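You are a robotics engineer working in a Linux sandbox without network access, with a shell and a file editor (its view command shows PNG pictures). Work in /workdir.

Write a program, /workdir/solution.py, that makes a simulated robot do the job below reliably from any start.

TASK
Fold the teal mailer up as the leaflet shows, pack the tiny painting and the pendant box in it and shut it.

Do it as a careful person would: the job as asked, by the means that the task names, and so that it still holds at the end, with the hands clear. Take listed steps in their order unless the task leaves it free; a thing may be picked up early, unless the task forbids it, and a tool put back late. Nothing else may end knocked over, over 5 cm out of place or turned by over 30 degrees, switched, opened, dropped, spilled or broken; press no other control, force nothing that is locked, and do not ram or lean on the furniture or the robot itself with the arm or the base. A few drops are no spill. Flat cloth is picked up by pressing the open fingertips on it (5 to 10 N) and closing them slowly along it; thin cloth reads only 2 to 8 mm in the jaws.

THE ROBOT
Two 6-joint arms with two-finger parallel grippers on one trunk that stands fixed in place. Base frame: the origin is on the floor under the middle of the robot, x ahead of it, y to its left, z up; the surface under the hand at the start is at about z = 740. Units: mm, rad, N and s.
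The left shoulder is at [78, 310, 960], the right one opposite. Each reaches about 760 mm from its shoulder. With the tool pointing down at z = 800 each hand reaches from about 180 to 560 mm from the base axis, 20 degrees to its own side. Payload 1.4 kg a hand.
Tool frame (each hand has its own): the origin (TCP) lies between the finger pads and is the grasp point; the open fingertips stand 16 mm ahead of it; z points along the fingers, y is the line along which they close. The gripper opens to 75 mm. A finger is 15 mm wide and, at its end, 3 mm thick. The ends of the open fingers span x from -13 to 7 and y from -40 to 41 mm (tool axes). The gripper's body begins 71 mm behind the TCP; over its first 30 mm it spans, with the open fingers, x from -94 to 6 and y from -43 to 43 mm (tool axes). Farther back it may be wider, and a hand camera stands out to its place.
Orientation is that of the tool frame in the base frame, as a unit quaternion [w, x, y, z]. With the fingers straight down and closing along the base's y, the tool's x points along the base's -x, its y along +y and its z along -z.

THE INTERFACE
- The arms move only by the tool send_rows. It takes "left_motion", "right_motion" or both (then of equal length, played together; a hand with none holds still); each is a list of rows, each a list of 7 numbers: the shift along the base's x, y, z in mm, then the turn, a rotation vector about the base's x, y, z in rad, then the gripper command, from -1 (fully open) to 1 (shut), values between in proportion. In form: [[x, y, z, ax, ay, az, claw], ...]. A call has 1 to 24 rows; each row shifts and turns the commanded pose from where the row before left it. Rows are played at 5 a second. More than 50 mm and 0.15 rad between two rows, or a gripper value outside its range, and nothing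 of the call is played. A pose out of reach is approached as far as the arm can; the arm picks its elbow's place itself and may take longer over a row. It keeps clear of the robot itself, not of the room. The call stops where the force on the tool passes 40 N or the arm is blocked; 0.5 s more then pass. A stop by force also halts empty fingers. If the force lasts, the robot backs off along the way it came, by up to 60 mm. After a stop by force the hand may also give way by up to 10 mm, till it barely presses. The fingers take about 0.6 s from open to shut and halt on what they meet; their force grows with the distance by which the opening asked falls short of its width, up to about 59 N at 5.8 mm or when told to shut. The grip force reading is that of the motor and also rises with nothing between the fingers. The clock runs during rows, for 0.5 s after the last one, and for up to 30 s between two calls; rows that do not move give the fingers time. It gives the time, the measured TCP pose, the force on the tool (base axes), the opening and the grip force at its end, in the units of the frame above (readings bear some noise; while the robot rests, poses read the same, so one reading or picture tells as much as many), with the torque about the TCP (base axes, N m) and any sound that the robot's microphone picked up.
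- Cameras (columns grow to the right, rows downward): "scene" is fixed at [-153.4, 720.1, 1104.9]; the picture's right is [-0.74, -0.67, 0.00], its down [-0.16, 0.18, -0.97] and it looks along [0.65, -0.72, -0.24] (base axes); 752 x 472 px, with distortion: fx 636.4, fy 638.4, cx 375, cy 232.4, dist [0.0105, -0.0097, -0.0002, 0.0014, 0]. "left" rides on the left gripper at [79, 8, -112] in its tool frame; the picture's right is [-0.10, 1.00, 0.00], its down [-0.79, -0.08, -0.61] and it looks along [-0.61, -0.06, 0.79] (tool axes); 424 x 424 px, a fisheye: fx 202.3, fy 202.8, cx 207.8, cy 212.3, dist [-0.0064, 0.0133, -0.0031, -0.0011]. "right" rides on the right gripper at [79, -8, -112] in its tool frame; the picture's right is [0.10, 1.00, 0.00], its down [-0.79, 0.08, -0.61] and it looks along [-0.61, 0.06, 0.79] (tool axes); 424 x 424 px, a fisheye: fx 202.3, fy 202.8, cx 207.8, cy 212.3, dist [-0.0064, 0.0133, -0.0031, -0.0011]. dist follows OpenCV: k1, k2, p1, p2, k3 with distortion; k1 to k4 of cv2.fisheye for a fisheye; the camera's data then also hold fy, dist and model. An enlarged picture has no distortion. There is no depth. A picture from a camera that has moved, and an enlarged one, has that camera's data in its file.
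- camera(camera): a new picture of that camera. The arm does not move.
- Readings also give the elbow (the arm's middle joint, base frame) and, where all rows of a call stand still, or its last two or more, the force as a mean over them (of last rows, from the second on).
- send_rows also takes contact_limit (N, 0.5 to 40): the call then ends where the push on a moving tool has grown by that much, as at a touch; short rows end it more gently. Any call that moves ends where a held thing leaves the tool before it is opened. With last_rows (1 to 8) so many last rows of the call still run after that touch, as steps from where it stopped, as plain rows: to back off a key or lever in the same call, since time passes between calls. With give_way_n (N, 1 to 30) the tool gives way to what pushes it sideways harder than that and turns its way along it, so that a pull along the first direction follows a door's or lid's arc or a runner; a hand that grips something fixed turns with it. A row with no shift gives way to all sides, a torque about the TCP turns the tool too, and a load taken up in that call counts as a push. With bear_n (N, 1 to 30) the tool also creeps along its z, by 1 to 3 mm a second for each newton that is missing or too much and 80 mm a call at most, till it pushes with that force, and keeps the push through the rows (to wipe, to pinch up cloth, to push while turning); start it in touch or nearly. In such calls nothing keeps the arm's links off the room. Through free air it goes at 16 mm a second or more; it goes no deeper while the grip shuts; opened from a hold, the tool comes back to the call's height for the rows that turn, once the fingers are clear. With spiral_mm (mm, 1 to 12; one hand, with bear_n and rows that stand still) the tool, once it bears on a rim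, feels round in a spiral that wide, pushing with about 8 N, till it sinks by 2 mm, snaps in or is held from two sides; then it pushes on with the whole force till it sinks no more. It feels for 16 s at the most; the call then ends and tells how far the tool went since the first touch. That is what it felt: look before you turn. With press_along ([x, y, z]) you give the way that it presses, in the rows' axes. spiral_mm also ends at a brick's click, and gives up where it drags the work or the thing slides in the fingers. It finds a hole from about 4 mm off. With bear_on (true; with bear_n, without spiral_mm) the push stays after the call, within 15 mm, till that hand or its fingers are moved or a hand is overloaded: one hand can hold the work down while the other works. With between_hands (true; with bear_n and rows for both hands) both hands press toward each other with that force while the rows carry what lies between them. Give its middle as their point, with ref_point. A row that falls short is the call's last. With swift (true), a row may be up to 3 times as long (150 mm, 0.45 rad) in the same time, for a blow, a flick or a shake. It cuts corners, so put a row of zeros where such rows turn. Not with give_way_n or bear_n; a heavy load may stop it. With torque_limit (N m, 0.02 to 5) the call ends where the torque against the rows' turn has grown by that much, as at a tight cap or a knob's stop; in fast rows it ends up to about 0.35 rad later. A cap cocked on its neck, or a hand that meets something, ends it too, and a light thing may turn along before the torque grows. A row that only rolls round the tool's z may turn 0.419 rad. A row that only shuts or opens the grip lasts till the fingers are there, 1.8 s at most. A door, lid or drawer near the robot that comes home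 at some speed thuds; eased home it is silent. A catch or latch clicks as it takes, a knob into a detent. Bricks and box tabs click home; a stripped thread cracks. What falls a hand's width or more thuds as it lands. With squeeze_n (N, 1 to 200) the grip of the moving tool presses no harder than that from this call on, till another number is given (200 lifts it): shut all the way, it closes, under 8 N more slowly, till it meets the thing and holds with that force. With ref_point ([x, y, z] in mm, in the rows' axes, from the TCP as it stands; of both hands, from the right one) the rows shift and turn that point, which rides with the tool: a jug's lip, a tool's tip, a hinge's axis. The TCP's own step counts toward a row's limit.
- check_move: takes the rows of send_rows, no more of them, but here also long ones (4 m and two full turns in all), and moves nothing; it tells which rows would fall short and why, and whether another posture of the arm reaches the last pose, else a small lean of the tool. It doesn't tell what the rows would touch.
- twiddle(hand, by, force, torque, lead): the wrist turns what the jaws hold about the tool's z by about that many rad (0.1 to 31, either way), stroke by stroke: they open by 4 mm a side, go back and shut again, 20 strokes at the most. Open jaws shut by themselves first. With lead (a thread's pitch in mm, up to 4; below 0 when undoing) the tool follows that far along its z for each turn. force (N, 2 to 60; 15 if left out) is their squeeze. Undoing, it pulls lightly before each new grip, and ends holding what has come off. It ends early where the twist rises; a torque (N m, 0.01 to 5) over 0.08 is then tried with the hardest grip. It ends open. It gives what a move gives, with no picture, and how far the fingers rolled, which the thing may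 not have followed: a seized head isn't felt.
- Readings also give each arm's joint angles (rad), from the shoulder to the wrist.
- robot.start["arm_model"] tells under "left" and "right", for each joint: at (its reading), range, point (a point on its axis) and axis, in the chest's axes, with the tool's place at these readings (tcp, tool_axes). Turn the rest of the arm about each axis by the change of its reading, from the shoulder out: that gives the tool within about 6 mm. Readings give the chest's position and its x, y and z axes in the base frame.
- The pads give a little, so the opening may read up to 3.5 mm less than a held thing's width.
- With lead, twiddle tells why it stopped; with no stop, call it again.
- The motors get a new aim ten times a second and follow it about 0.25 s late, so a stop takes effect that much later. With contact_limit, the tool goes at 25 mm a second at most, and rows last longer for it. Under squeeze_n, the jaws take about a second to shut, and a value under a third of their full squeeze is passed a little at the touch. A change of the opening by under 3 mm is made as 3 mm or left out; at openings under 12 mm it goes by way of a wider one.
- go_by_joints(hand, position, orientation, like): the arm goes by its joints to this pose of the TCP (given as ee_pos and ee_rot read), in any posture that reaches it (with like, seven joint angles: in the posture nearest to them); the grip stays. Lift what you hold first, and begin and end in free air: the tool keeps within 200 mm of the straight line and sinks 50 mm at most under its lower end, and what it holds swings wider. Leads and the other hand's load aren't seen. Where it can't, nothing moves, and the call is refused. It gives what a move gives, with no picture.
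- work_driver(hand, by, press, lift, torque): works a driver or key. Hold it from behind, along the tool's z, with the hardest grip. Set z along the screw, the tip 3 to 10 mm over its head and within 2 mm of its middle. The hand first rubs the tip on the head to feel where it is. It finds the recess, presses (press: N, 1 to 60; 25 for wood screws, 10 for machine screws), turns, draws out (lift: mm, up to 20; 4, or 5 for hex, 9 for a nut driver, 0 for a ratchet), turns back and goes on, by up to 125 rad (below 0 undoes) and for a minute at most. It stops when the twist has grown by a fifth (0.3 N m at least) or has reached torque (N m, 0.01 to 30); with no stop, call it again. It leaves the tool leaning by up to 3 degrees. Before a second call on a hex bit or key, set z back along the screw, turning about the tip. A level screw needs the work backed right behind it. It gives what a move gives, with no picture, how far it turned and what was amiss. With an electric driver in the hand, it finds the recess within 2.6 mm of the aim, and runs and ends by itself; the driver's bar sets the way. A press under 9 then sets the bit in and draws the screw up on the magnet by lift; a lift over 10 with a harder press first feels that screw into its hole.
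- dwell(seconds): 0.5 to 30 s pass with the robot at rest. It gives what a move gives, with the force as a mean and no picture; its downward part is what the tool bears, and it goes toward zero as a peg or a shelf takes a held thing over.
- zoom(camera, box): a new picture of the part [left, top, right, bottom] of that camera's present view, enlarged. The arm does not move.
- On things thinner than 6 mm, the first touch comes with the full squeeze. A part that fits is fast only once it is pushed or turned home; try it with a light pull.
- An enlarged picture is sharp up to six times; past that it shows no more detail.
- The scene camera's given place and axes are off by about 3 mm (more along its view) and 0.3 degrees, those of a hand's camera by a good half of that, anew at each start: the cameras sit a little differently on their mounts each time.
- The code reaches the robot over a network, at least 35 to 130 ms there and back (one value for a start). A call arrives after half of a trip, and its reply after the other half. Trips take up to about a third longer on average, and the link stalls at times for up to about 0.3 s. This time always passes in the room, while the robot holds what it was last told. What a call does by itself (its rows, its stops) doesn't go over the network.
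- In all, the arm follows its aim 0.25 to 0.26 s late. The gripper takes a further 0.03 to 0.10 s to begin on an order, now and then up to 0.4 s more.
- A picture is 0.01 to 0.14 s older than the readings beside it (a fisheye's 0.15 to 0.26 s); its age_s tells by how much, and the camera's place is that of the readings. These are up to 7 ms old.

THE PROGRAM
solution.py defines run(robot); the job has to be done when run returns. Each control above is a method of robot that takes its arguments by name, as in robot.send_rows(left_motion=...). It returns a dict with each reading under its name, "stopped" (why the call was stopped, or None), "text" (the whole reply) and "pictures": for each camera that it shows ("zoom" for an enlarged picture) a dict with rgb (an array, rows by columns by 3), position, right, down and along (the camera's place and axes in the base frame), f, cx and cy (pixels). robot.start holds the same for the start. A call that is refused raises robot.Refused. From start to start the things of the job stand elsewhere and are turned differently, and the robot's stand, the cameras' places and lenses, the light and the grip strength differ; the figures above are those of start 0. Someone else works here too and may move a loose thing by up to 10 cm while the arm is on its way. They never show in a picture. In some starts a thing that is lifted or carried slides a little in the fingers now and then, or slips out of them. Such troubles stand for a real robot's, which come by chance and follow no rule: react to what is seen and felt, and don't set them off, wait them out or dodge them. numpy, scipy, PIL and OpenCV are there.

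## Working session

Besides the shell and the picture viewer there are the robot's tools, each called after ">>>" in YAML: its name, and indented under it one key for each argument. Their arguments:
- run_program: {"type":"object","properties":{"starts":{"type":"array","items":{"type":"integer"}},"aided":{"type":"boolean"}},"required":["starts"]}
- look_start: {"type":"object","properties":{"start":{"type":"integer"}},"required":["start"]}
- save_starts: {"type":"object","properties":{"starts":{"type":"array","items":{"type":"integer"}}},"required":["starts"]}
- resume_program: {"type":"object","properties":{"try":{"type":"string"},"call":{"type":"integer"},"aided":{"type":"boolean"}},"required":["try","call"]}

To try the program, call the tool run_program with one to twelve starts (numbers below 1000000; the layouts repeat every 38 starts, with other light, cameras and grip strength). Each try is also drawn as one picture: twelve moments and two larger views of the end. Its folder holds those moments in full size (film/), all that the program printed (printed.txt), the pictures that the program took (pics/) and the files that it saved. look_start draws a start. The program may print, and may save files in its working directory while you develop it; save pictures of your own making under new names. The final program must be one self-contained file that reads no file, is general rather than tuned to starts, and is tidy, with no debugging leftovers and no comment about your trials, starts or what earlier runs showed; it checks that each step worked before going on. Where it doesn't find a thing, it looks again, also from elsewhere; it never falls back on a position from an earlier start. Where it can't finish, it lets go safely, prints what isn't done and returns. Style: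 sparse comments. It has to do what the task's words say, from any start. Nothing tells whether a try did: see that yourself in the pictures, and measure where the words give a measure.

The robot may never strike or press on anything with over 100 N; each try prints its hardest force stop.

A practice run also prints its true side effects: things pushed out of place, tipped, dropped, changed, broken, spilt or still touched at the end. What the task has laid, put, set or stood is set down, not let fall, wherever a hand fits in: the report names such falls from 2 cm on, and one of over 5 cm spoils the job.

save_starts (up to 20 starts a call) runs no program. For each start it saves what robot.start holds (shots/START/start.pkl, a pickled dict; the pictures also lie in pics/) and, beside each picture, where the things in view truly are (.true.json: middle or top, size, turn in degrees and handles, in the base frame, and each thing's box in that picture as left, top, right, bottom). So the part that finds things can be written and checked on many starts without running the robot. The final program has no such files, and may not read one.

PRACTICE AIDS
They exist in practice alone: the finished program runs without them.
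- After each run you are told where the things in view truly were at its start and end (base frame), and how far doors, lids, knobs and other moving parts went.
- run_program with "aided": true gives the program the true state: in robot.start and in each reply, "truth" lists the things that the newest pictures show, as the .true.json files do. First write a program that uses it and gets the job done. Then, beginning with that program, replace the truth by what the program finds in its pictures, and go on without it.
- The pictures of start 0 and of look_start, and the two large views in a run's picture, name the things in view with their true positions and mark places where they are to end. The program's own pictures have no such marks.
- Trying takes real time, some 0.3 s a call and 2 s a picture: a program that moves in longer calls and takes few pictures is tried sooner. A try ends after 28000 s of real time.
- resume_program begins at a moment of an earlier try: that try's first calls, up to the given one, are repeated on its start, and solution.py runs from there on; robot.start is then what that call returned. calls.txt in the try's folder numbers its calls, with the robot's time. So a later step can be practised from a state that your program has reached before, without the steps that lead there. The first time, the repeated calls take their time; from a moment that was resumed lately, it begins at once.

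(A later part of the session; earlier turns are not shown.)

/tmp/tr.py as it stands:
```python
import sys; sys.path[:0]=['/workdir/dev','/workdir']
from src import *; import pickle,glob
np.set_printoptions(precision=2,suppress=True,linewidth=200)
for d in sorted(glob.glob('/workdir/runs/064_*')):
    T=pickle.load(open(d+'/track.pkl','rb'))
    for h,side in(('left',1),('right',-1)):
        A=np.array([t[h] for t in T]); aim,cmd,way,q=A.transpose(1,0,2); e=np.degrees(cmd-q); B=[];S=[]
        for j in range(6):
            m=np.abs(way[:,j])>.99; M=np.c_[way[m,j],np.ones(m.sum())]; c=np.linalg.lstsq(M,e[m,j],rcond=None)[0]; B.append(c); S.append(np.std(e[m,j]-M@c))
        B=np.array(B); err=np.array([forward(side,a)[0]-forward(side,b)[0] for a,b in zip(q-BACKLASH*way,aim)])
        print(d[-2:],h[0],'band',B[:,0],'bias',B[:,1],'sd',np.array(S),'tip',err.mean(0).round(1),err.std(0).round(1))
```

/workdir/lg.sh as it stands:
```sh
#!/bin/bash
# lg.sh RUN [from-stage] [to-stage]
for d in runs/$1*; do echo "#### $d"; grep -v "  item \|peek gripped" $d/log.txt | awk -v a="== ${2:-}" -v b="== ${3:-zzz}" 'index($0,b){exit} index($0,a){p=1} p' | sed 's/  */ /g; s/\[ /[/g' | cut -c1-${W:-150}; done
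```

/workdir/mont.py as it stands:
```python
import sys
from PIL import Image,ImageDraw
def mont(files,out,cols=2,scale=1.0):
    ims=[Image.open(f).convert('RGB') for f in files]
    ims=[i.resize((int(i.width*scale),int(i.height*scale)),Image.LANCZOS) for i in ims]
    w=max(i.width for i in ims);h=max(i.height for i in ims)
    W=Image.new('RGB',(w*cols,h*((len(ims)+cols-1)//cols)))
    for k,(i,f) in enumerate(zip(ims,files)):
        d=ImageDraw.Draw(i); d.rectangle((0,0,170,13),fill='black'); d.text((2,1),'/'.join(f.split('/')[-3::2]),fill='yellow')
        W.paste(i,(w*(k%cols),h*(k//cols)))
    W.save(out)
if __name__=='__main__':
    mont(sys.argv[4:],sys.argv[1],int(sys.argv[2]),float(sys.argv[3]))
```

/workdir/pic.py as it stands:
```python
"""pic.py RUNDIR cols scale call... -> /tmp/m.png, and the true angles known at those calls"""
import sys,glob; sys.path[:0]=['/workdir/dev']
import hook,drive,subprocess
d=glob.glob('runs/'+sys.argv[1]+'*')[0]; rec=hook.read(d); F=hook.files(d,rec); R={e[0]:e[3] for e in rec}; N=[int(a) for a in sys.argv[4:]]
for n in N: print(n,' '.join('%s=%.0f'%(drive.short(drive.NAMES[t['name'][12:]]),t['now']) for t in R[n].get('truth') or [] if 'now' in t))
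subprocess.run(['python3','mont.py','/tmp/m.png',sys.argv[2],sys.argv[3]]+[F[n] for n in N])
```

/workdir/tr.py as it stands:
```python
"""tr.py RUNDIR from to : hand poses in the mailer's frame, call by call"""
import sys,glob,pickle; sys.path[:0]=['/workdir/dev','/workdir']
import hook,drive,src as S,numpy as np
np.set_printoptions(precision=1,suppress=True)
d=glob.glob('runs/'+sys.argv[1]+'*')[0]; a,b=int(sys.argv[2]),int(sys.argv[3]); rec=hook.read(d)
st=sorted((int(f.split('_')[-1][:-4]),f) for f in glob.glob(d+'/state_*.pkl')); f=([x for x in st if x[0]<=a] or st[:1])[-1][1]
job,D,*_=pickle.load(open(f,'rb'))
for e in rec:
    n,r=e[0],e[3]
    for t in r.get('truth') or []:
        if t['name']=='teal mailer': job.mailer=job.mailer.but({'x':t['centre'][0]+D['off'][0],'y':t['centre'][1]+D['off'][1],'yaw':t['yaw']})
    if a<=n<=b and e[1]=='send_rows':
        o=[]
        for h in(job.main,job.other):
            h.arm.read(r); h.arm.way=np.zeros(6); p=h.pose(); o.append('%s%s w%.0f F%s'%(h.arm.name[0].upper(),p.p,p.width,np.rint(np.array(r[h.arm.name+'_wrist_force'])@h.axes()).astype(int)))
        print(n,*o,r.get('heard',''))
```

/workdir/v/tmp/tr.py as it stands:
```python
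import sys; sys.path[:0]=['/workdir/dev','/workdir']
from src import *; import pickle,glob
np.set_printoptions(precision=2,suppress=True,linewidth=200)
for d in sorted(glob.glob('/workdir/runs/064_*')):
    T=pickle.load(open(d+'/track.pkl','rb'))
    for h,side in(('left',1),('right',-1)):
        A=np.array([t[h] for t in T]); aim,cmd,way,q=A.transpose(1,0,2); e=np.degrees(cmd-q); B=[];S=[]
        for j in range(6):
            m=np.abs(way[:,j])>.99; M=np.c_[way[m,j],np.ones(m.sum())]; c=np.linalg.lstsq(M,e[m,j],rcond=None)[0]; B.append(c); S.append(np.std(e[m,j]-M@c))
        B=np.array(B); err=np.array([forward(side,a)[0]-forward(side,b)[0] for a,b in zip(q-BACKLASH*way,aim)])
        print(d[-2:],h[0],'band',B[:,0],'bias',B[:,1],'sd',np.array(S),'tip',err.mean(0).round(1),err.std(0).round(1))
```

```bash
cd /workdir && W=190 ./lg.sh 072_start44 lift_lid_end; W=190 ./lg.sh 072_start47 lift_lid_end; W=190 ./lg.sh 072_start43 fold_second_ears
```

```text
#### runs/072_start44
109 == lift_lid_end t=132
114 look [393, -53, 3] t0 | err -1.1 -0.3 0.3 
122 peek flicked d[0 0 0] t0 lid=35 back=6 tuck=6 | L[2 189 118] e[2 -4 2] w75 R[1 -23 3] e[1 -3 -2] w0
128 look [393, -53, 3] t0 lid=9 back=-0 tuck=0 | err -0.3 0.4 0.5 
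129 == fold_back t=158
131 TEXT stopped in row 6 (left hand): the force on the tool passed its limit at 40 N (the readings are from after the stop); the commanded pose is now the mea
TROUBLE stopped in row 6 (left hand): the force on the tool passed its limit at 40 N (the readings are from after the stop) [' File "/workdir/src.py", line 330, in move', ' ~~~~~~~~~^^^^^^^^
132 peek trouble d[0 0 0] t0 | L[0 270 11] e[0 0 0] w18 R[0 -23 5] e[0 0 0] w0
#### runs/072_start47
94 == lift_lid_end t=113
99 look [405, 63, 178] t0 | err -0.0 1.2 -0.0 
107 peek flicked d[0 0 0] t0 lid=36 back=4 tuck=7 | R[1 190 115] e[1 -2 0] w75 L[6 -23 3] e[6 -3 -2] w0
113 look [405, 63, 178] t0 lid=9 back=-0 tuck=1 | err -0.4 0.9 -0.1 
114 == fold_back t=137
116 TEXT stopped in row 6 (right hand): the force on the tool passed its limit at 40 N (the readings are from after the stop); the commanded pose is now the me
TROUBLE stopped in row 6 (right hand): the force on the tool passed its limit at 40 N (the readings are from after the stop) [' File "/workdir/src.py", line 330, in move', ' ~~~~~~~~~^^^^^^^
117 peek trouble d[0 0 0] t0 lid=12 | R[0 264 11] e[0 0 0] w18 L[5 -23 6] e[0 0 0] w0
#### runs/072_start43
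221 == fold_second_ears t=334
225 peek ear d[-2 -1 -1] t0 be+=134 back=74 | L[39 -56 33] e[2 0 -1] w2 R[62 30 21] e[2 -5 -4] w0
231 look [402, -6, -90] t0 be+=80 | err -0.3 0.3 0.5 be++7
235 peek ear d[0 0 1] t0 fe+=142 | L[39 -56 33] e[3 0 -1] w2 R[61 -26 20] e[1 3 -1] w0
241 look [402, -6, -89] t0 fe+=85 | err -0.5 0.7 -0.3 fe++24
242 == stand_walls_up t=389
249 peek pulled d[0 -1 -1] t0 be+=89 back=84 | L[40 -54 33] e[3 1 -1] w2 R[84 28 37] e[-1 2 4] w3
254 peek clasp d[0 -1 -1] t0 fe+=88 back=82 | L[39 -55 33] e[2 0 -1] w2 R[85 14 27] e[0 -2 0] w3
257 peek wiped d[0 0 -1] t0 back=91 | L[39 -54 33] e[2 1 -1] w2 R[85 10 16] e[0 -5 1] w3
263 look [402, -6, -90] t0 | err 0.0 0.4 0.6 be++20
269 look [401, -6, -90] t0 | err -0.6 2.3 0.6 
272 peek lid back d[4 0 -3] t0 lid=-25 | L[58 87 130] e[-2 -6 -3] w0 R[85 11 16] e[1 -1 0] w3
278 look [404, -7, -92] t0 lid=-5 | err 1.1 2.3 -0.0 
279 == close_first_side t=443
283 peek lifted d[-3 -2 1] t7 | L[239 -16 14] e[-1 -1 0] w0 R[90 11 30] e[3 -1 -4] w3
286 peek side 20 d[-3 1 2] t1 i-=6 t-=7 o-=14 | L[189 -15 29] e[3 0 -3] w0 R[83 11 17] e[-1 -2 1] w3
288 peek side 92 d[-6 0 4] t0 fe+=91 fe-=89 o-=86 be-=89 | L[92 -15 102] e[2 0 -1] w0 R[82 11 17] e[-2 -1 1] w3
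290 peek rolled d[-6 -2 4] t0 i-=57 t-=36 be+=92 o-=90 w-=-2 | L[73 -8 57] e[-4 2 4] w66 R[84 11 16] e[0 -1 0] w3
295 peek floor d[-6 -2 4] t0 i-=111 | L[68 -9 9] e[-8 1 2] w41 R[83 12 17] e[-1 -1 1] w3
298 peek pinched d[-3 -2 2] t0 i-=124 t-=55 | L[83 -3 7] e[-2 7 1] w9 R[84 12 17] e[0 -1 1] w3
302 peek let go d[-4 0 3] t0 i-=120 t-=43 be+=90 | L[81 -7 27] e[-4 3 1] w24 R[83 11 16] e[0 -1 0] w3
306 peek seated d[-4 0 3] t0 i-=122 t-=57 | L[85 -10 13] e[-1 0 2] w10 R[82 11 16] e[-1 -1 1] w3
313 look [399, -6, -88] t0 i-=72 t-=31 fe-=86 o-=52 | err 1.3 1.3 -0.4 i--24 t-+25
323 look [399, -6, -88] t0 | err 0.4 1.0 -0.2 i--8 t-+10
324 == change_sides t=494
331 look [399, -6, -88] t0 fe+=85 fe-=83 be-=87 front=82 back=80 | err -0.2 -0.4 -0.4 fe++20
339 look [382, -68, -88] t2 i-=67 t-=24 fe-=72 be+=80 o-=-0 be-=70 | err 4.1 -1.3 -1.2 i-+4 t-+6 fe-+11 o-+51 be-+17
340 == close_second_side t=516
344 peek lifted d[9 -4 0] t0 i-=59 t-=19 | L[154 16 22] e[2 4 4] w2 R[239 -17 13] e[-1 -2 -1] w0
347 peek side 20 d[-2 -5 0] t2 i-=68 t-=23 | L[148 7 24] e[2 -4 -6] w2 R[186 -15 33] e[0 0 2] w0
349 peek side 92 d[-2 -4 0] t2 | L[149 6 23] e[3 -5 -7] w2 R[88 -16 105] e[-2 -1 1] w0
351 peek rolled d[-3 -4 0] t2 | L[149 6 23] e[3 -5 -7] w2 R[79 -18 47] e[3 -8 -5] w66
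356 peek floor d[-3 -4 -1] t1 back=78 | L[149 6 24] e[3 -5 -6] w2 R[76 -15 7] e[0 -5 0] w42
359 peek pinched d[-5 1 -1] t0 fe+=92 t-=24 | L[153 4 22] e[7 -7 -8] w2 R[83 -12 7] e[-2 -2 1] w2
363 peek let go d[-5 1 -1] t0 fe+=85 | L[153 4 22] e[7 -7 -8] w2 R[84 -11 26] e[-1 -1 0] w24
367 peek seated d[-6 1 -1] t0 fe+=91 front=92 | L[153 4 22] e[7 -7 -8] w2 R[83 -10 15] e[-3 0 1] w3
374 look [376, -67, -89] t0 fe+=85 front=82 | err 3.7 -1.5 0.5 t++199
384 look [376, -67, -89] t0 fe+=74 | err 1.4 -2.6 -0.1 t++201 o++6 fe++12
388 == pack t=577
401 look [376, -82, -87] t0 | err 1.8 -1.9 0.1 i++90
404 peek over d[4 -26 5] t0 i-=72 t-=31 o-=23 | L[30 -2 81] e[-1 1 -2] w51 R[219 -5 203] e[2 2 3] w0
407 peek set d[4 -26 5] t0 fe-=62 | L[30 7 10] e[-1 0 1] w58 R[219 -5 204] e[2 2 4] w0
413 look [380, -108, -82] t0 i-=69 o-=21 | err 1.7 0.0 -0.6 t--4 o--21
425 look [380, -108, -82] t0 | err 2.1 0.0 -0.1 fe-+5
428 peek over d[0 0 0] t0 | L[329 15 161] e[-1 -2 1] w0 R[28 -4 82] e[-3 -1 -1] w47
431 peek set d[0 0 0] t0 | L[329 15 161] e[-1 -2 1] w0 R[30 6 9] e[-1 -1 0] w55
437 look [380, -108, -82] t0 | err 1.3 -0.2 -0.4 
438 == crease_wings t=642
TROUBLE the right hand cannot reach [' next(iter(keys)).job.body.move(in_room(keys), **options)', ' File "/workdir/src.py", line 330, in move', ' ~~~~~~~~~^^^^^^^^^^^^^^^^^^^^^^^^^^^^^^^^^^^
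439 peek trouble d[0 0 0] t0 | L[329 15 160] e[0 -2 0] w0 R[107 -46 161] e[1 -1 1] w1
```

```bash
cd /workdir && W=190 ./lg.sh 072_start45 lift_lid_end
```

```text
#### runs/072_start45
93 == lift_lid_end t=118
98 look [397, -60, 0] t0 | err 1.6 -0.4 -0.2 
106 peek flicked d[0 -1 0] t0 back=5 lid=36 tuck=7 | L[2 190 116] e[2 -3 1] w75 R[3 -23 1] e[3 -3 -4] w0
112 look [397, -61, 0] t0 back=0 lid=9 tuck=1 | err -0.0 0.5 -0.0 
113 == fold_back t=144
117 peek in d[0 0 0] t0 back=13 lid=34 | L[2 126 26] e[2 3 -2] w0 R[3 -23 1] e[3 -4 -4] w0
120 peek pressed d[1 -2 -1] t0 be+=-6 back=138 be-=-6 lid=9 | L[0 9 43] e[0 -4 9] w0 R[3 -24 1] e[3 -5 -4] w0
128 look [397, -64, -1] t0 be+=-1 back=83 be-=-1 lid=16 | err 1.3 0.0 0.3 
129 == fold_front t=185
134 peek rocked d[-1 16 0] t7 back=70 tuck=-2 | L[4 125 176] e[4 7 -1] w2 R[-34 -150 39] e[-1 -3 -1] w0
144 look [399, -53, -1] t3 back=81 lid=14 | err 1.6 0.9 0.3 front+9 back-5
150 peek pressed d[0 1 0] t0 front=135 | L[12 19 5] e[7 7 0] w0 R[-25 -21 33] e[0 0 -1] w0
158 look [395, -49, -1] t0 front=81 back=78 | err 0.8 2.0 -0.3 
159 == turn_round t=247
168 look [408, -4, -90] t0 front=88 | err -0.4 0.5 0.1 
169 == fold_first_ears t=261
173 peek ear d[-9 -1 -1] t0 front=90 be+=137 back=72 | L[44 -61 25] e[5 -8 -8] w2 R[61 25 18] e[1 -7 -4] w0
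179 look [400, -4, -91] t0 be+=83 | err 0.9 -0.3 0.3 be++6
183 peek ear d[0 0 1] t0 fe+=141 | L[43 -53 26] e[5 -7 -8] w2 R[60 -23 22] e[0 5 1] w0
189 look [400, -4, -90] t0 fe+=85 | err 0.6 0.0 -0.5 fe++20
195 look [402, -3, -92] t0 front=82 | err -0.5 1.5 0.2 
203 look [402, -3, -92] t0 front=87 | err -0.7 1.7 0.4 
204 == fold_second_ears t=333
208 peek ear d[-2 1 1] t0 back=75 be-=138 | R[36 -55 35] e[1 0 2] w3 L[61 29 21] e[1 -6 -4] w0
214 look [401, -2, -91] t0 be-=82 | err 0.7 0.3 -0.4 be-+5
218 peek ear d[0 -1 -1] t0 fe-=143 | R[35 -55 35] e[0 0 1] w3 L[60 -25 22] e[0 4 0] w0
224 look [401, -3, -92] t0 fe-=86 | err 1.1 1.2 0.4 
225 == stand_walls_up t=389
232 peek pulled d[0 0 1] t1 front=89 back=84 be-=90 | R[35 -54 35] e[1 0 2] w3 L[85 28 36] e[1 1 1] w3
237 peek clasp d[0 0 1] t0 fe-=89 | R[36 -55 34] e[1 -1 1] w3 L[85 14 25] e[0 -2 -2] w3
240 peek wiped d[0 0 1] t0 back=92 | R[36 -55 34] e[1 -1 1] w3 L[87 10 13] e[1 -5 -3] w3
246 look [401, -3, -91] t0 | err 1.4 2.0 -0.6 fe-+6 be-+11
252 look [401, -3, -92] t0 | err -0.1 -1.4 0.4 
255 peek lid back d[2 1 2] t0 lid=-26 | R[58 86 130] e[-2 -7 -3] w0 L[85 11 14] e[-2 1 2] w3
261 look [403, -2, -90] t0 lid=-5 | err 1.2 -1.8 -0.6 
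262 == close_first_side t=447
266 peek lifted d[-6 5 -2] t7 o-=2 | R[237 -15 15] e[-3 0 1] w0 L[92 8 24] e[3 -3 -6] w3
269 peek side 20 d[-4 0 -2] t1 o+=13 t+=9 fe-=91 i+=8 | R[186 -17 27] e[0 -2 -5] w0 L[83 11 15] e[-2 0 2] w3
271 peek side 92 d[-6 0 -4] t0 fe+=89 front=87 o+=86 t+=6 i+=6 be+=89 back=91 be-=92 | R[89 -17 102] e[0 -2 -1] w0 L[82 12 15] e[-4 1 3] w3
273 peek rolled d[-6 0 -4] t0 t+=81 i+=12 | R[71 -9 56] e[-6 1 4] w66 L[82 11 15] e[-4 0 3] w3
278 peek floor d[-6 0 -4] t0 o+=89 t+=98 i+=51 | R[70 -8 7] e[-6 2 1] w43 L[82 12 15] e[-3 1 2] w3
281 peek pinched d[-5 1 -3] t0 o+=90 t+=69 i+=111 | R[82 -6 7] e[-3 4 1] w9 L[83 12 15] e[-2 1 2] w3
285 peek let go d[-5 1 -3] t0 i+=109 | R[86 -9 25] e[1 1 -1] w24 L[83 12 15] e[-2 1 3] w3
287 TEXT heard: click, click
289 peek seated d[-4 0 -3] t0 t+=80 i+=100 | R[83 -9 15] e[-4 1 3] w10 L[83 12 15] e[-3 1 2] w3
296 look [399, -2, -93] t0 | err 2.3 1.1 0.6 o++31 t++6 be+-7
306 look [399, -2, -93] t0 t+=85 i+=94 | err 2.5 -0.3 0.2 o++6 t+-17
307 == change_sides t=502
314 look [399, -4, -93] t0 fe-=86 | err 0.7 1.8 0.4 fe-+18
322 look [399, -2, -93] t0 | err 0.5 1.9 0.4 
323 == close_second_side t=524
327 peek lifted d[-1 -7 0] t11 | R[95 -7 31] e[2 1 1] w9 L[237 -19 12] e[-3 -4 -2] w1
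330 peek side 20 d[-1 -3 0] t1 o-=14 t-=8 i-=7 | R[85 -9 30] e[-2 -1 0] w9 L[187 -18 26] e[1 -3 -6] w1
332 peek side 92 d[-1 -4 0] t0 fe-=89 o-=86 t-=6 be-=89 i-=5 | R[85 -9 30] e[-2 -1 0] w9 L[91 -18 101] e[1 -3 -3] w1
334 peek rolled d[-1 -4 0] t0 t-=83 i-=12 | R[86 -9 30] e[-1 -1 0] w9 L[71 -10 54] e[-6 0 2] w66
339 peek floor d[-1 -4 0] t0 o-=89 t-=98 i-=52 | R[86 -9 30] e[-1 -1 0] w9 L[68 -9 8] e[-8 1 1] w42
342 peek pinched d[-1 -5 0] t0 t-=71 i-=109 | R[87 -9 30] e[0 -1 0] w9 L[80 -6 7] e[-5 4 1] w9
346 peek let go d[-1 -5 0] t0 t-=77 i-=102 | R[87 -9 30] e[0 -1 0] w9 L[85 -11 24] e[0 -1 -2] w24
349 TEXT heard: click, click
350 peek seated d[-1 -5 0] t0 o-=90 t-=80 | R[87 -9 29] e[0 -1 -1] w9 L[82 -13 23] e[-6 -4 11] w9
357 look [397, -6, -92] t0 i-=100 | err 2.7 1.7 -0.6 fe--4 o-+22 t--10 be--8 i--11
367 look [397, -6, -92] t0 t-=84 i-=95 | err 1.5 2.4 -0.4 t--6 i--5
371 == pack t=587
384 look [397, -6, -93] t0 | err 2.5 3.3 0.3 
387 peek over d[0 0 0] t0 front=89 | R[296 -1 203] e[1 1 3] w0 L[28 -5 82] e[-3 -2 -1] w51
390 peek set d[0 1 0] t0 | R[296 -1 202] e[1 0 2] w0 L[31 4 8] e[0 -3 -1] w58
396 look [397, -5, -93] t0 | err 2.1 2.4 -0.1 
408 look [397, -5, -93] t0 | err 2.8 3.1 -0.0 
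411 peek over d[0 0 0] t0 | R[29 -4 82] e[-2 -1 -1] w47 L[223 -64 157] e[1 -5 -3] w0
414 peek set d[-1 0 0] t0 | R[29 8 10] e[-2 0 1] w55 L[223 -64 157] e[1 -5 -3] w0
420 look [396, -6, -93] t0 | err 2.5 2.0 0.3 
421 == crease_wings t=656
426 peek pinched d[-4 1 1] t0 lid=-1 | R[100 52 118] e[-1 -2 0] w3 L[99 49 115] e[-2 -5 -4] w3
428 peek wings d[-5 -3 2] t0 w-=102 w+=20 | R[101 43 116] e[1 -3 -2] w3 L[70 30 114] e[0 -1 -4] w3
431 peek wings d[-3 5 1] t0 w-=46 w+=103 | R[65 28 117] e[-6 -2 -2] w3 L[98 35 113] e[4 -2 -5] w3
434 peek wings d[-6 -2 2] t0 w-=55 lid=1 w+=60 | R[90 30 116] e[0 -3 -2] w3 L[89 28 112] e[-1 -6 -6] w3
436 == crease_tuck t=695
443 peek tuck held d[-8 0 1] t0 lid=13 tuck=0 | R[32 18 181] e[-3 -3 -4] w3 L[88 16 109] e[-1 -3 -2] w3
445 peek tuck d[-3 0 0] t8 w-=58 lid=-8 tuck=94 | R[32 69 166] e[-3 0 4] w3 L[88 55 119] e[-2 -2 -3] w4
448 peek tuck d[-8 -2 2] t0 w-=56 lid=11 tuck=60 | R[33 8 170] e[-2 -1 0] w3 L[89 15 109] e[-1 -7 -4] w3
461 look [391, -6, -90] t0 t-=88 i-=92 w-=58 lid=3 tuck=55 w+=57 | err 1.3 1.7 -0.0 
462 == lower_lid t=743
466 peek forks d[0 0 0] t0 lid=15 tuck=81 | R[83 9 130] e[0 -2 -2] w75 L[82 9 131] e[0 -2 -2] w75
468 peek forks d[5 -1 1] t0 w-=96 lid=17 tuck=79 w+=95 | R[54 7 129] e[0 -5 -4] w75 L[52 6 131] e[-1 -5 -2] w75
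470 peek forks d[13 -1 0] t0 lid=44 tuck=71 w+=97 | R[56 -31 104] e[-3 -6 -2] w55 L[55 -29 106] e[-4 -5 0] w57
475 look [410, -6, -90] t0 w-=88 tuck=75 w+=88 | err 3.1 1.3 0.0 w--7 w++5
476 == tuck_in t=761
482 look [411, -7, -90] t0 | err 2.5 1.3 0.1 
488 look [412, -6, -90] t0 | err 1.8 0.8 -0.3 
494 look [412, -7, -90] t0 | err 2.0 1.1 -0.5 
501 peek bent d[0 0 0] t0 lid=41 tuck=117 | R[3 6 100] e[7 0 1] w75 L[89 -14 59] e[3 -4 -5] w7
505 look [412, -7, -90] t0 | err 2.9 1.0 -0.5 
507 TEXT stopped in row 2 (right hand): the held thing left the tool; the commanded pose is now the measured one
508 TEXT stopped in row 1 (left hand): the held thing left the tool; the commanded pose is now the measured one
512 TEXT stopped in row 2 (right hand): the held thing left the tool; the commanded pose is now the measured one
514 peek entered d[-22 -1 -3] t0 w-=82 lid=28 tuck=83 w+=82 | R[-1 -11 83] e[-9 29 22] w52 L[99 -18 30] e[13 -8 -34] w0
516 peek freed d[-21 -1 -1] t0 w-=66 lid=20 tuck=72 w+=68 | R[0 -13 87] e[-4 20 4] w75 L[100 -18 30] e[14 -8 -34] w0
518 peek lowered d[-24 -2 0] t0 t+=87 | R[-2 -19 86] e[-6 19 16] w75 L[100 -18 30] e[14 -8 -34] w0
525 look [376, -11, -90] t0 w-=59 lid=18 tuck=65 w+=60 | err 2.3 0.8 -0.5 w-+29 lid+75 tuck+30 w++27
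526 == press_shut t=808
534 look [311, -46, -95] t3 t+=93 i+=86 back=89 t-=93 i-=86 lid=12 tuck=93 | err 10.3 6.2 -1.7 t+-6 i++6 t--5 i-+5 lid+58 tuck-7
535 == stand_back t=833
END 536 t=836
```

```bash
cd /workdir && python3 tr.py 072_start44 122 133; python3 tr.py 072_start47 107 118; python3 tr.py 072_start45 106 118; python3 pic.py 072_start44 2 1.0 127 128 132; sed -n 125,134p runs/072_start44/calls.txt | cut -c1-200
```

```text
123 L[ -0.9 194.7 130.2] w75 F[ 0  0 -1] R[  0.4 -24.5   2.5] w0 F[ 0 -2 11] 
124 L[ -0.9 253.5 120.7] w75 F[-3 -1  0] R[  0.4 -24.5   2.5] w0 F[ 2 -2 12] 
130 L[  1.7 297.2  23.3] w39 F[ 2 -1  1] R[  0.4 -24.5   2.5] w0 F[ 2 -2 11] 
131 L[ -0.5 270.3  10.9] w18 F[ 0 -1  1] R[  0.5 -23.4   5.1] w0 F[-1 -1  1] 
108 R[ -0.2 195.7 126.7] w75 F[ 0  0 -2] L[  4.8 -24.4   2.5] w0 F[ 2 -1 10] 
109 R[  1.2 252.2 118.7] w75 F[-3 -1  0] L[  4.4 -24.4   2.8] w0 F[ 2 -1 10] 
115 R[ -1.  298.7  22.7] w39 F[ 2 -2  2] L[  5.  -24.3   2.2] w0 F[ 2  0 11] 
116 R[ -0.4 264.1  11.2] w18 F[ 0 -1  0] L[  4.8 -22.9   6.2] w0 F[ 0 -1  3] 
107 L[  0.2 197.6 130.6] w75 F[1 0 0] R[  1.9 -23.1   1.3] w0 F[ 1 -2 11] 
108 L[  0.4 255.2 120.6] w75 F[-2 -2  0] R[  1.9 -23.1   1.3] w0 F[ 2 -1 10] 
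114 L[ -0.2 297.2  25.2] w38 F[ 2 -1  1] R[  2.8 -23.2   0.8] w0 F[ 1 -1 10] 
115 L[  2.6 252.4   9.7] w0 F[-1  1 -1] R[  2.9 -23.    1. ] w0 F[ 2  0 10] 
116 L[  2.5 125.2  25.9] w0 F[2 2 1] R[  2.5 -22.9   1.3] w0 F[ 0  0 10] 
118 L[ 1.4 14.4 44.1] w0 F[3 3 3] R[  2.8 -22.7   0.6] w0 F[ 0 -2  9] 
127 front=0 tuck=0 fe-=0 fe+=0 back=-0 o-=0 o+=0 t-=0 lid=9 t+=0 be-=0 be+=0
128 front=0 tuck=0 fe-=0 fe+=0 back=-0 o-=0 o+=0 t-=0 lid=9 t+=0 be-=0 be+=0
132 tuck=0 front=0 fe-=0 lid=9 fe+=0 back=-0 o-=0 o+=0 w+=0 t-=0 w-=0 t+=0
125 156.1 s dwell
126 156.2 s camera
127 156.3 s camera
128 156.4 s zoom
129 157.9 s dwell
130 160.4 s send_rows
131 162.4 s send_rows
132 162.5 s zoom
```

View /tmp/m.png

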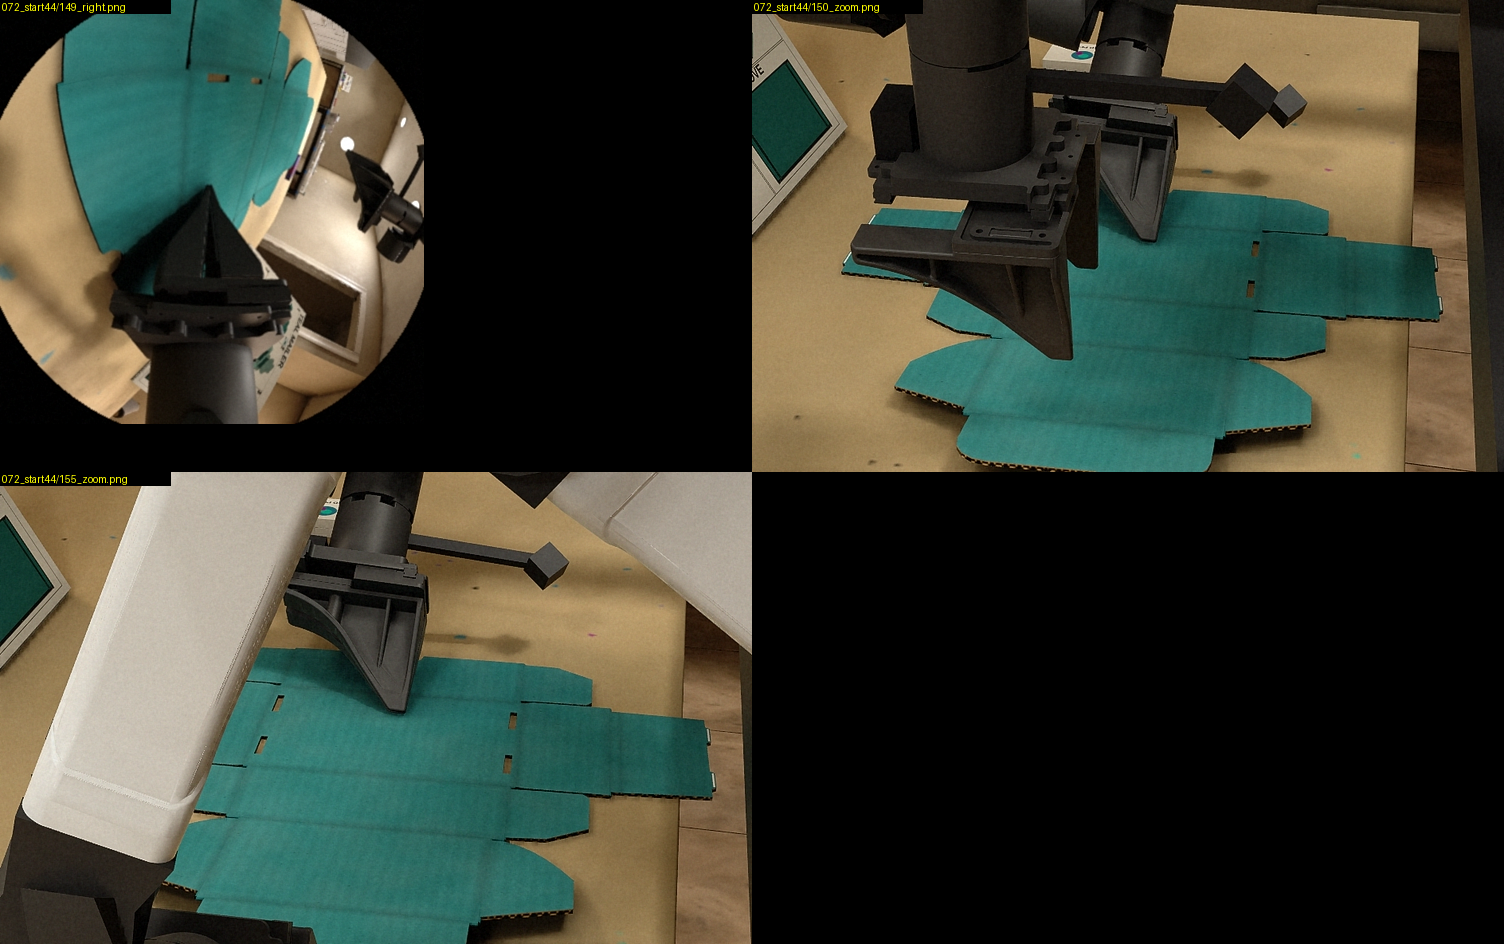

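```bash
cd /workdir && grep -h "peek rolled" runs/06[7-9]*/log.txt runs/07*/log.txt /dev/null -H | sed 's/  */ /g' | cut -c6-120; python3 pic.py 072_start43 3 0.66 288 290 295 298 302 306
```

```text
067_start38/log.txt:266 peek rolled d[-1 5 0] t0 | R[ 76 -20 46] e[ 6 -10 -9] w52 L[ 38 -56 32] e[ 8 -4 -1] w2
067_start42/log.txt:282 peek rolled d[-1 7 1] t0 t+=66 o+=88 i+=26 be+=93 | R[ 63 -11 59] e[-7 -1 4] w52 L[ 41 -56 
067_start44/log.txt:280 peek rolled d[-3 -7 1] t0 | L[ 74 -20 46] e[ 4 -10 -9] w52 R[ 42 -56 32] e[11 -3 -1] w2
069_start42/log.txt:267 peek rolled d[-3 1 -2] t0 t+=82 i+=12 | R[ 72 -11 55] e[-5 -1 3] w66 L[83 8 17] e[ 2 -5 -1]
069_start42/log.txt:320 peek rolled d[-1 -3 0] t0 t-=80 i-=12 | R[ 88 -11 23] e[ 2 -2 -2] w9 L[ 72 -10 56] e[-5 0 4
069_start43/log.txt:288 peek rolled d[-11 -8 -7] t0 t+=34 | R[ 79 -21 45] e[ 2 -11 -7] w66 L[75 9 16] e[ 1 -1 -1] w
069_start43/log.txt:341 peek rolled d[0 -1 0] t0 | R[ 97 -30 8] e[ 12 -22 -17] w0 L[ 82 -20 44] e[ 6 -10 -8] w66
069_start44/log.txt:267 peek rolled d[-6 11 4] t0 t-=35 | L[ 79 -21 45] e[ 2 -11 -7] w66 R[72 11 16] e[ 0 -1 0] w2
069_start44/log.txt:320 peek rolled d[-1 0 0] t0 | L[ 97 -31 8] e[ 12 -23 -17] w0 R[ 80 -19 45] e[ 3 -9 -7] w66
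069_start66/log.txt:267 peek rolled d[-4 1 2] t0 t-=83 o-=86 i-=12 | L[ 73 -10 54] e[-4 0 2] w66 R[80 11 15] e[ 0 -
069_start66/log.txt:321 peek rolled d[-2 3 0] t0 t+=79 o+=88 i+=12 | L[ 88 -13 21] e[ 1 -5 -4] w9 R[72 -9 55] e[-5 
071_start43/log.txt:302 peek rolled d[10 15 -5] t1 | L[ 82 -19 44] e[ 5 -9 -8] w66 R[73 26 36] e[-4 5 5] w2
071_start43/log.txt:363 peek rolled d[-7 2 -2] t0 i+=26 t+=62 o+=90 fe-=88 be+=98 | L[ 89 -10 22] e[ 3 -4 -3] w2 R[
071_start44/log.txt:281 peek rolled d[-11 -1 -3] t0 i+=-1 t+=32 | R[ 79 -18 45] e[ 2 -8 -7] w66 L[81 2 15] e[-3 -6 
071_start44/log.txt:342 peek rolled d[-8 0 2] t0 back=75 be-=94 t-=65 i-=26 | R[ 86 -12 20] e[ 2 -5 -5] w2 L[69 -9 
071_start45/log.txt:265 peek rolled d[-7 0 -3] t0 t+=88 i+=12 | R[ 74 -12 52] e[-3 -2 0] w66 L[84 6 16] e[ 0 -5 0] 
071_start45/log.txt:327 peek rolled d[-3 -3 0] t0 o-=90 t-=83 i-=12 | R[ 86 -11 23] e[ 2 -4 -2] w9 L[ 75 -10 53] e[
071_start47/log.txt:282 peek rolled d[-6 0 2] t0 i-=14 t-=76 | L[ 70 -10 57] e[-6 0 5] w66 R[80 6 15] e[-1 -3 1] w2
071_start47/log.txt:344 peek rolled d[-3 2 -1] t0 i+=12 t+=86 o+=87 | L[ 87 -11 22] e[ 1 -4 -3] w9 R[ 71 -12 52] e[
072_start43/log.txt:290 peek rolled d[-6 -2 4] t0 i-=57 t-=36 be+=92 o-=90 w-=-2 | L[73 -8 57] e[-4 2 4] w66 R[84 1
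072_start43/log.txt:351 peek rolled d[-3 -4 0] t2 | L[149 6 23] e[ 3 -5 -7] w2 R[ 79 -18 47] e[ 3 -8 -5] w66
072_start45/log.txt:273 peek rolled d[-6 0 -4] t0 t+=81 i+=12 | R[71 -9 56] e[-6 1 4] w66 L[82 11 15] e[-4 0 3] w3
072_start45/log.txt:334 peek rolled d[-1 -4 0] t0 t-=83 i-=12 | R[86 -9 30] e[-1 -1 0] w9 L[ 71 -10 54] e[-6 0 2] w
288 i-=5 fe+=91 be+=90 o+=1 t-=6 w-=-0 t+=1 o-=86 fe-=89 be-=89 front=89 back=92
290 t-=36 i-=57 fe+=92 be+=92 o-=90 o+=1 fe-=90 be-=90 t+=1 w-=-2 front=89 back=92
295 o-=90 i-=111 fe-=90 fe+=92 be+=92 be-=90 o+=1 t-=36 t+=1 front=89 back=92 i+=0
298 o-=91 i-=124 fe-=90 fe+=90 be+=91 be-=90 o+=1 t-=55 t+=1 front=89 back=92 i+=0
302 i-=120 o-=90 fe-=90 t-=43 fe+=90 be+=90 be-=90 o+=1 t+=1 front=89 w-=-2 i+=0
306 o-=90 i-=122 fe-=90 fe+=90 be+=90 t-=57 be-=90 o+=1 t+=1 front=89 i+=0 back=92
```

View /tmp/m.png

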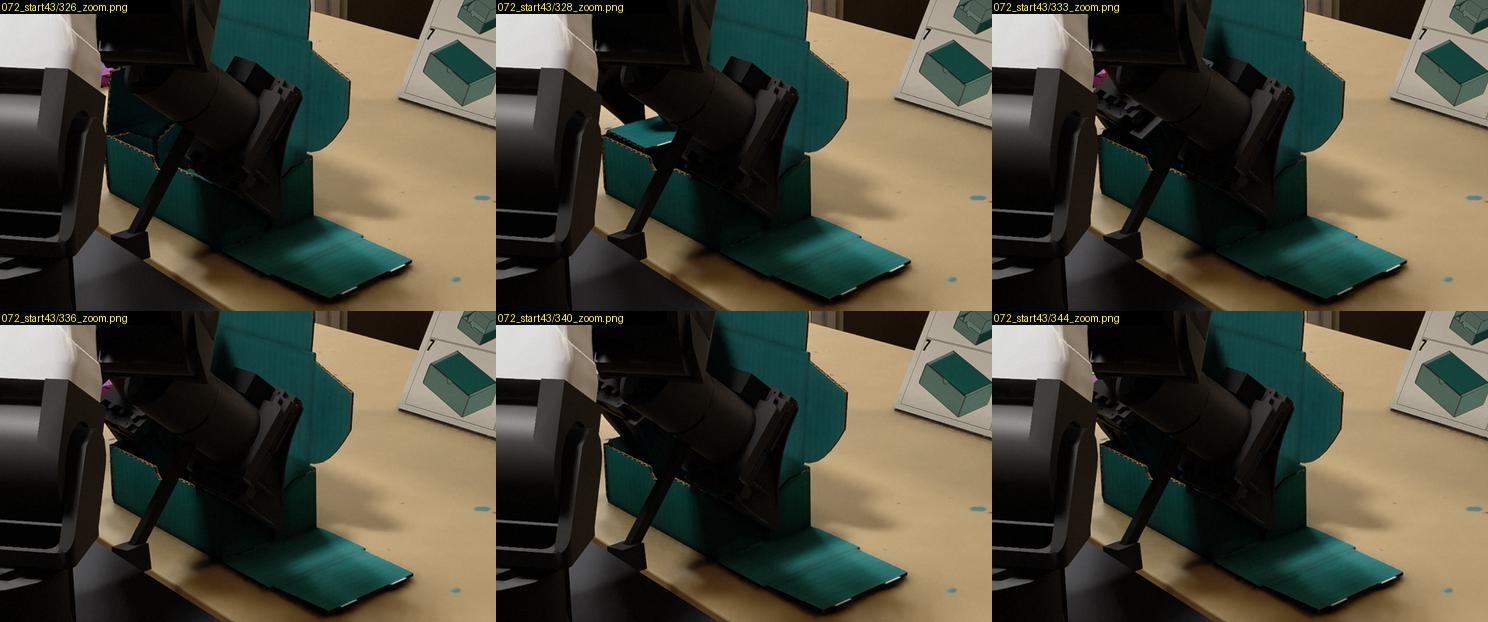

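```bash
cd /workdir && ls runs | grep 063; tail -32 runs/063*/log.txt | sed 's/  */ /g' | cut -c1-210; grep -n "def tuck_in" -A48 dev/steps.py | cut -c1-200
```

```text
063_start5
309 lid 51 None 
311 wings free ([442.0, 2.0, 741.0], -75.0, 0) back=91 front=90 innerL=89 innerR=91 lid=42 outerL=90 outerR=90 topL=91 topR=88 tuck=71 wingL=88 wingR=88
313 r [107.7 -16.3 176.2] err [-2.3 -1.3 1.2] F [-0.7 4.6 1.5] w 70.6
314 r [ 3.2 -31. 167.5] err [-4.8 -1.5 -3.3] F [ 0.6 -3.1 -0.8] w 50.6
315 above ([443.0, 2.0, 742.0], -75.0, 0) back=91 front=90 innerL=89 innerR=91 lid=42 outerL=90 outerR=90 topL=91 topR=88 tuck=69 wingL=88 wingR=88
316 vee r [ 4.6 -32.2 126.2] err [-3.4 -1.8 -2.7] F [-0.2 -0.3 2.8] w 40.7
317 vee ([442.0, 2.0, 741.0], -76.0, 0) back=91 front=90 innerL=89 innerR=91 lid=45 outerL=90 outerR=90 topL=91 topR=88 tuck=63 wingL=88 wingR=88
319 one hand ([442.0, 2.0, 741.0], -76.0, 0) back=91 front=90 innerL=89 innerR=91 lid=46 outerL=90 outerR=90 topL=91 topR=88 tuck=64 wingL=88 wingR=88
320 l [-124.1 -7. 83.7] err [ 0.9 3. -1.3] F [-0.1 -2.4 1.3] w 37.3
321 l [-82.4 -7.3 71.6] err [ 0.6 2.7 -0.4] F [-1.6 -1.7 1.3] w 0.0
322 on wall l [-84.5 -8.8 60.5] err [-1.5 1.2 -3.5] F [-2.1 -0. 9.1] w 0.0
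323 on wall ([444.0, -1.0, 741.0], -77.0, 0) back=91 front=90 innerL=89 innerR=91 lid=46 outerL=90 outerR=90 topL=91 topR=88 tuck=64 wingL=88 wingR=88
324 90 r [ 6. -23.5 107.5] err [-2. -2.9 -1.3] F [-0.4 -6.6 3.4] w 54.2
325 90 ([444.0, -1.0, 741.0], -77.0, 0) back=91 front=90 innerL=89 innerR=91 lid=47 outerL=90 outerR=90 topL=91 topR=88 tuck=89 wingL=89 wingR=88
326 118 r [ 7.9 -17.8 99.9] err [-0.1 -8. 4. ] F [-1.6 -0.1 5.6] w 52.0
327 118 ([444.0, -1.0, 741.0], -77.0, 0) back=91 front=90 innerL=89 innerR=91 lid=51 outerL=90 outerR=90 topL=91 topR=88 tuck=102 wingL=89 wingR=88
328 60 r [ 7.7 -21.8 86.9] err [-0.3 -5.3 0.9] F [-0.6 0.1 4. ] w 48.8
329 60 ([444.0, -1.0, 741.0], -77.0, 0) back=91 front=90 innerL=89 innerR=91 lid=62 outerL=90 outerR=90 topL=91 topR=88 tuck=108 wingL=89 wingR=88
330 70 r [ 7. -25.6 76.8] err [-1. -1. -1.1] F [ 0.7 -3.1 6.2] w 40.7
331 70 ([444.0, -1.0, 741.0], -77.0, 0) back=91 front=90 innerL=89 innerR=91 lid=70 outerL=90 outerR=90 topL=91 topR=88 tuck=117 wingL=89 wingR=88
332 r [ 6.3 -19.3 78.2] err [-1.7 5.3 0.3] F [0.4 0. 5. ] w 71.5
333 r [ 7.5 -41.5 120. ] err [-0.5 -0. 0.4] F [ 0.5 0.1 -1.2] w 71.6
334 let go ([444.0, -1.0, 741.0], -76.0, 0) back=91 front=89 innerL=89 innerR=91 lid=70 outerL=90 outerR=90 topL=91 topR=88 tuck=103 wingL=89 wingR=88
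335 l [-82.1 -9.2 64.4] err [ 0.9 0.8 -1.6] F [-0.9 -2. 1.1] w 0.0
336 l [-148.6 -2. 103. ] err [1.4 8. 3. ] F [ 0.9 1. -0.5] w 0.0
337 free ([444.0, -2.0, 741.0], -76.0, 0) back=91 front=89 innerL=89 innerR=91 lid=70 outerL=90 outerR=90 topL=91 topR=88 tuck=103 wingL=88 wingR=88
338 r [ -0.1 -9. 118.4] err [-0.1 3.4 -0.7] F [-0.4 -3.3 0.1] w 25.4
339 shut r [ 3.9 -37.5 60. ] err [ 3.9 -6.5 -3.5] F [ 1.8 -1.7 14.8] w 0.0
340 shut ([441.0, -4.0, 741.0], -77.0, 0) back=91 front=89 innerL=89 innerR=91 lid=91 outerL=90 outerR=90 topL=91 topR=88 tuck=88 wingL=89 wingR=89
342 r [ 29.9 -25. 125.6] err [-0.1 5. 5.6] F [-0.1 -0.1 -0.8] w 0.0
343 free ([440.0, -6.0, 741.0], -77.0, 0) back=91 front=89 innerL=89 innerR=91 lid=92 outerL=90 outerR=90 topL=91 topR=88 tuck=88 wingL=89 wingR=89
345 later ([440.0, -6.0, 741.0], -77.0, 0) back=91 front=89 innerL=89 innerR=91 lid=92 outerL=90 outerR=90 topL=91 topR=88 tuck=88 wingL=89 wingR=89
303:def tuck_in(L,s):
304-    b=L.b; h,o=HAND[s],HAND[-s]; X,O=mir(s); Xo,Oo=mir(-s)
305-    b.play({HAND[k]:b.line(HAND[k],b.arm[HAND[k]].goal()[0]+L.B@(k*22*U)-4*Z,F=-1.5*Z,n=4) for k in(1,-1)}); L.look('wings free',follow=True); lam=L.A['lid']
306-    p,R=b.arm[h].goal(); b.move(h,p+12*Z+L.B@(s*55*U),n=3); L.go(h,X(110,-15,175),vee(s,44,62,32,0)[1],70)
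307-    L.go(h,*vee(s,44,62,32,0,up=40,wide=10)); L.look('above'); L.go(h,*vee(s,45,62,32,0,(0,-1.5)),n=4,tag='vee'); L.look('vee')
308-    p,R=b.arm[o].goal(); b.move(o,p+10*Z+L.B@(-s*60*U),n=3); L.look('one hand',follow=True); Ro=Oo(90,-10,55)
309-    L.go(o,Xo(125,-10,85),Ro,0); L.go(o,Xo(83,-10,72),Ro,0,n=3); L.go(o,Xo(83,-10,64),Ro,0,F=(0,0,-8),n=4,tag='on wall'); L.look('on wall',follow=True)
310-    def step(T,tag):
311-        rows(L,{h:[vee(s,a,t,np.interp(a,[58,68],[36,28]),np.interp(a,[48,68],[0,22]),(np.interp(t,[62,110],[0,1.5]),-np.interp(t,[62,110],[1.5,4]))) for a,t in T]},tag); L.look(tag)
312-    step(zip(np.linspace(45,47,7),np.linspace(62,90,7)),'90'); step(zip(np.linspace(47,50,6),np.linspace(95,118,6)),'118')
313-    step([(a,118) for a in np.linspace(52,60,5)],'60'); step([(a,116) for a in(62,64,66,68,70)],'70')
314-    L.go(h,*vee(s,70,116,28,22,wide=30),n=3); L.go(h,*vee(s,70,116,28,22,up=45,wide=30),n=3); L.look('let go')
315-    L.go(o,Xo(83,-10,66),Ro,0,n=3); L.go(o,Xo(150,-10,100),Ro,0); L.look('free',follow=True); R=O(180,-20,35)
316-    L.go(h,on_lid(85,65,25),R,0); rows(L,{h:[(on_lid(85,a,3),R,0,(0,0,-np.interp(a,[70,90],[2,8]))) for a in np.arange(66,93,3)]},'shut'); L.look('shut'); b.take(L.robot.dwell(seconds=15))
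317-    L.go(h,X(30,-30,120),R,0,n=4); L.look('free'); b.take(L.robot.dwell(seconds=15)); L.look('later')
```

```bash
cd /workdir && python3 pic.py 072_start45 3 0.66 475 482 494 501 514 516
```

```text
475 w+=88 w-=88 t+=86 t-=88 fe+=90 fe-=90 tuck=75 i+=93 o+=90 i-=92 o-=90 lid=43
482 tuck=74 w-=88 t-=88 fe-=90 lid=43 o-=90 i-=92 be-=90 w+=88 front=90 t+=86 back=91
494 t-=88 tuck=75 w-=89 o-=90 fe-=90 i-=92 lid=43 be-=90 w+=88 t+=86 front=90 i+=93
501 lid=41 t-=88 tuck=117 w-=88 o-=90 fe-=90 i-=92 be-=90 w+=87 t+=86 back=91 front=90
514 lid=28 o-=90 i-=92 t-=87 fe-=90 be-=90 tuck=83 w-=82 w+=82 back=91 t+=86 front=90
516 o-=90 lid=20 i-=92 t-=87 fe-=90 be-=90 tuck=72 w-=66 w+=68 back=91 t+=86 front=90
```

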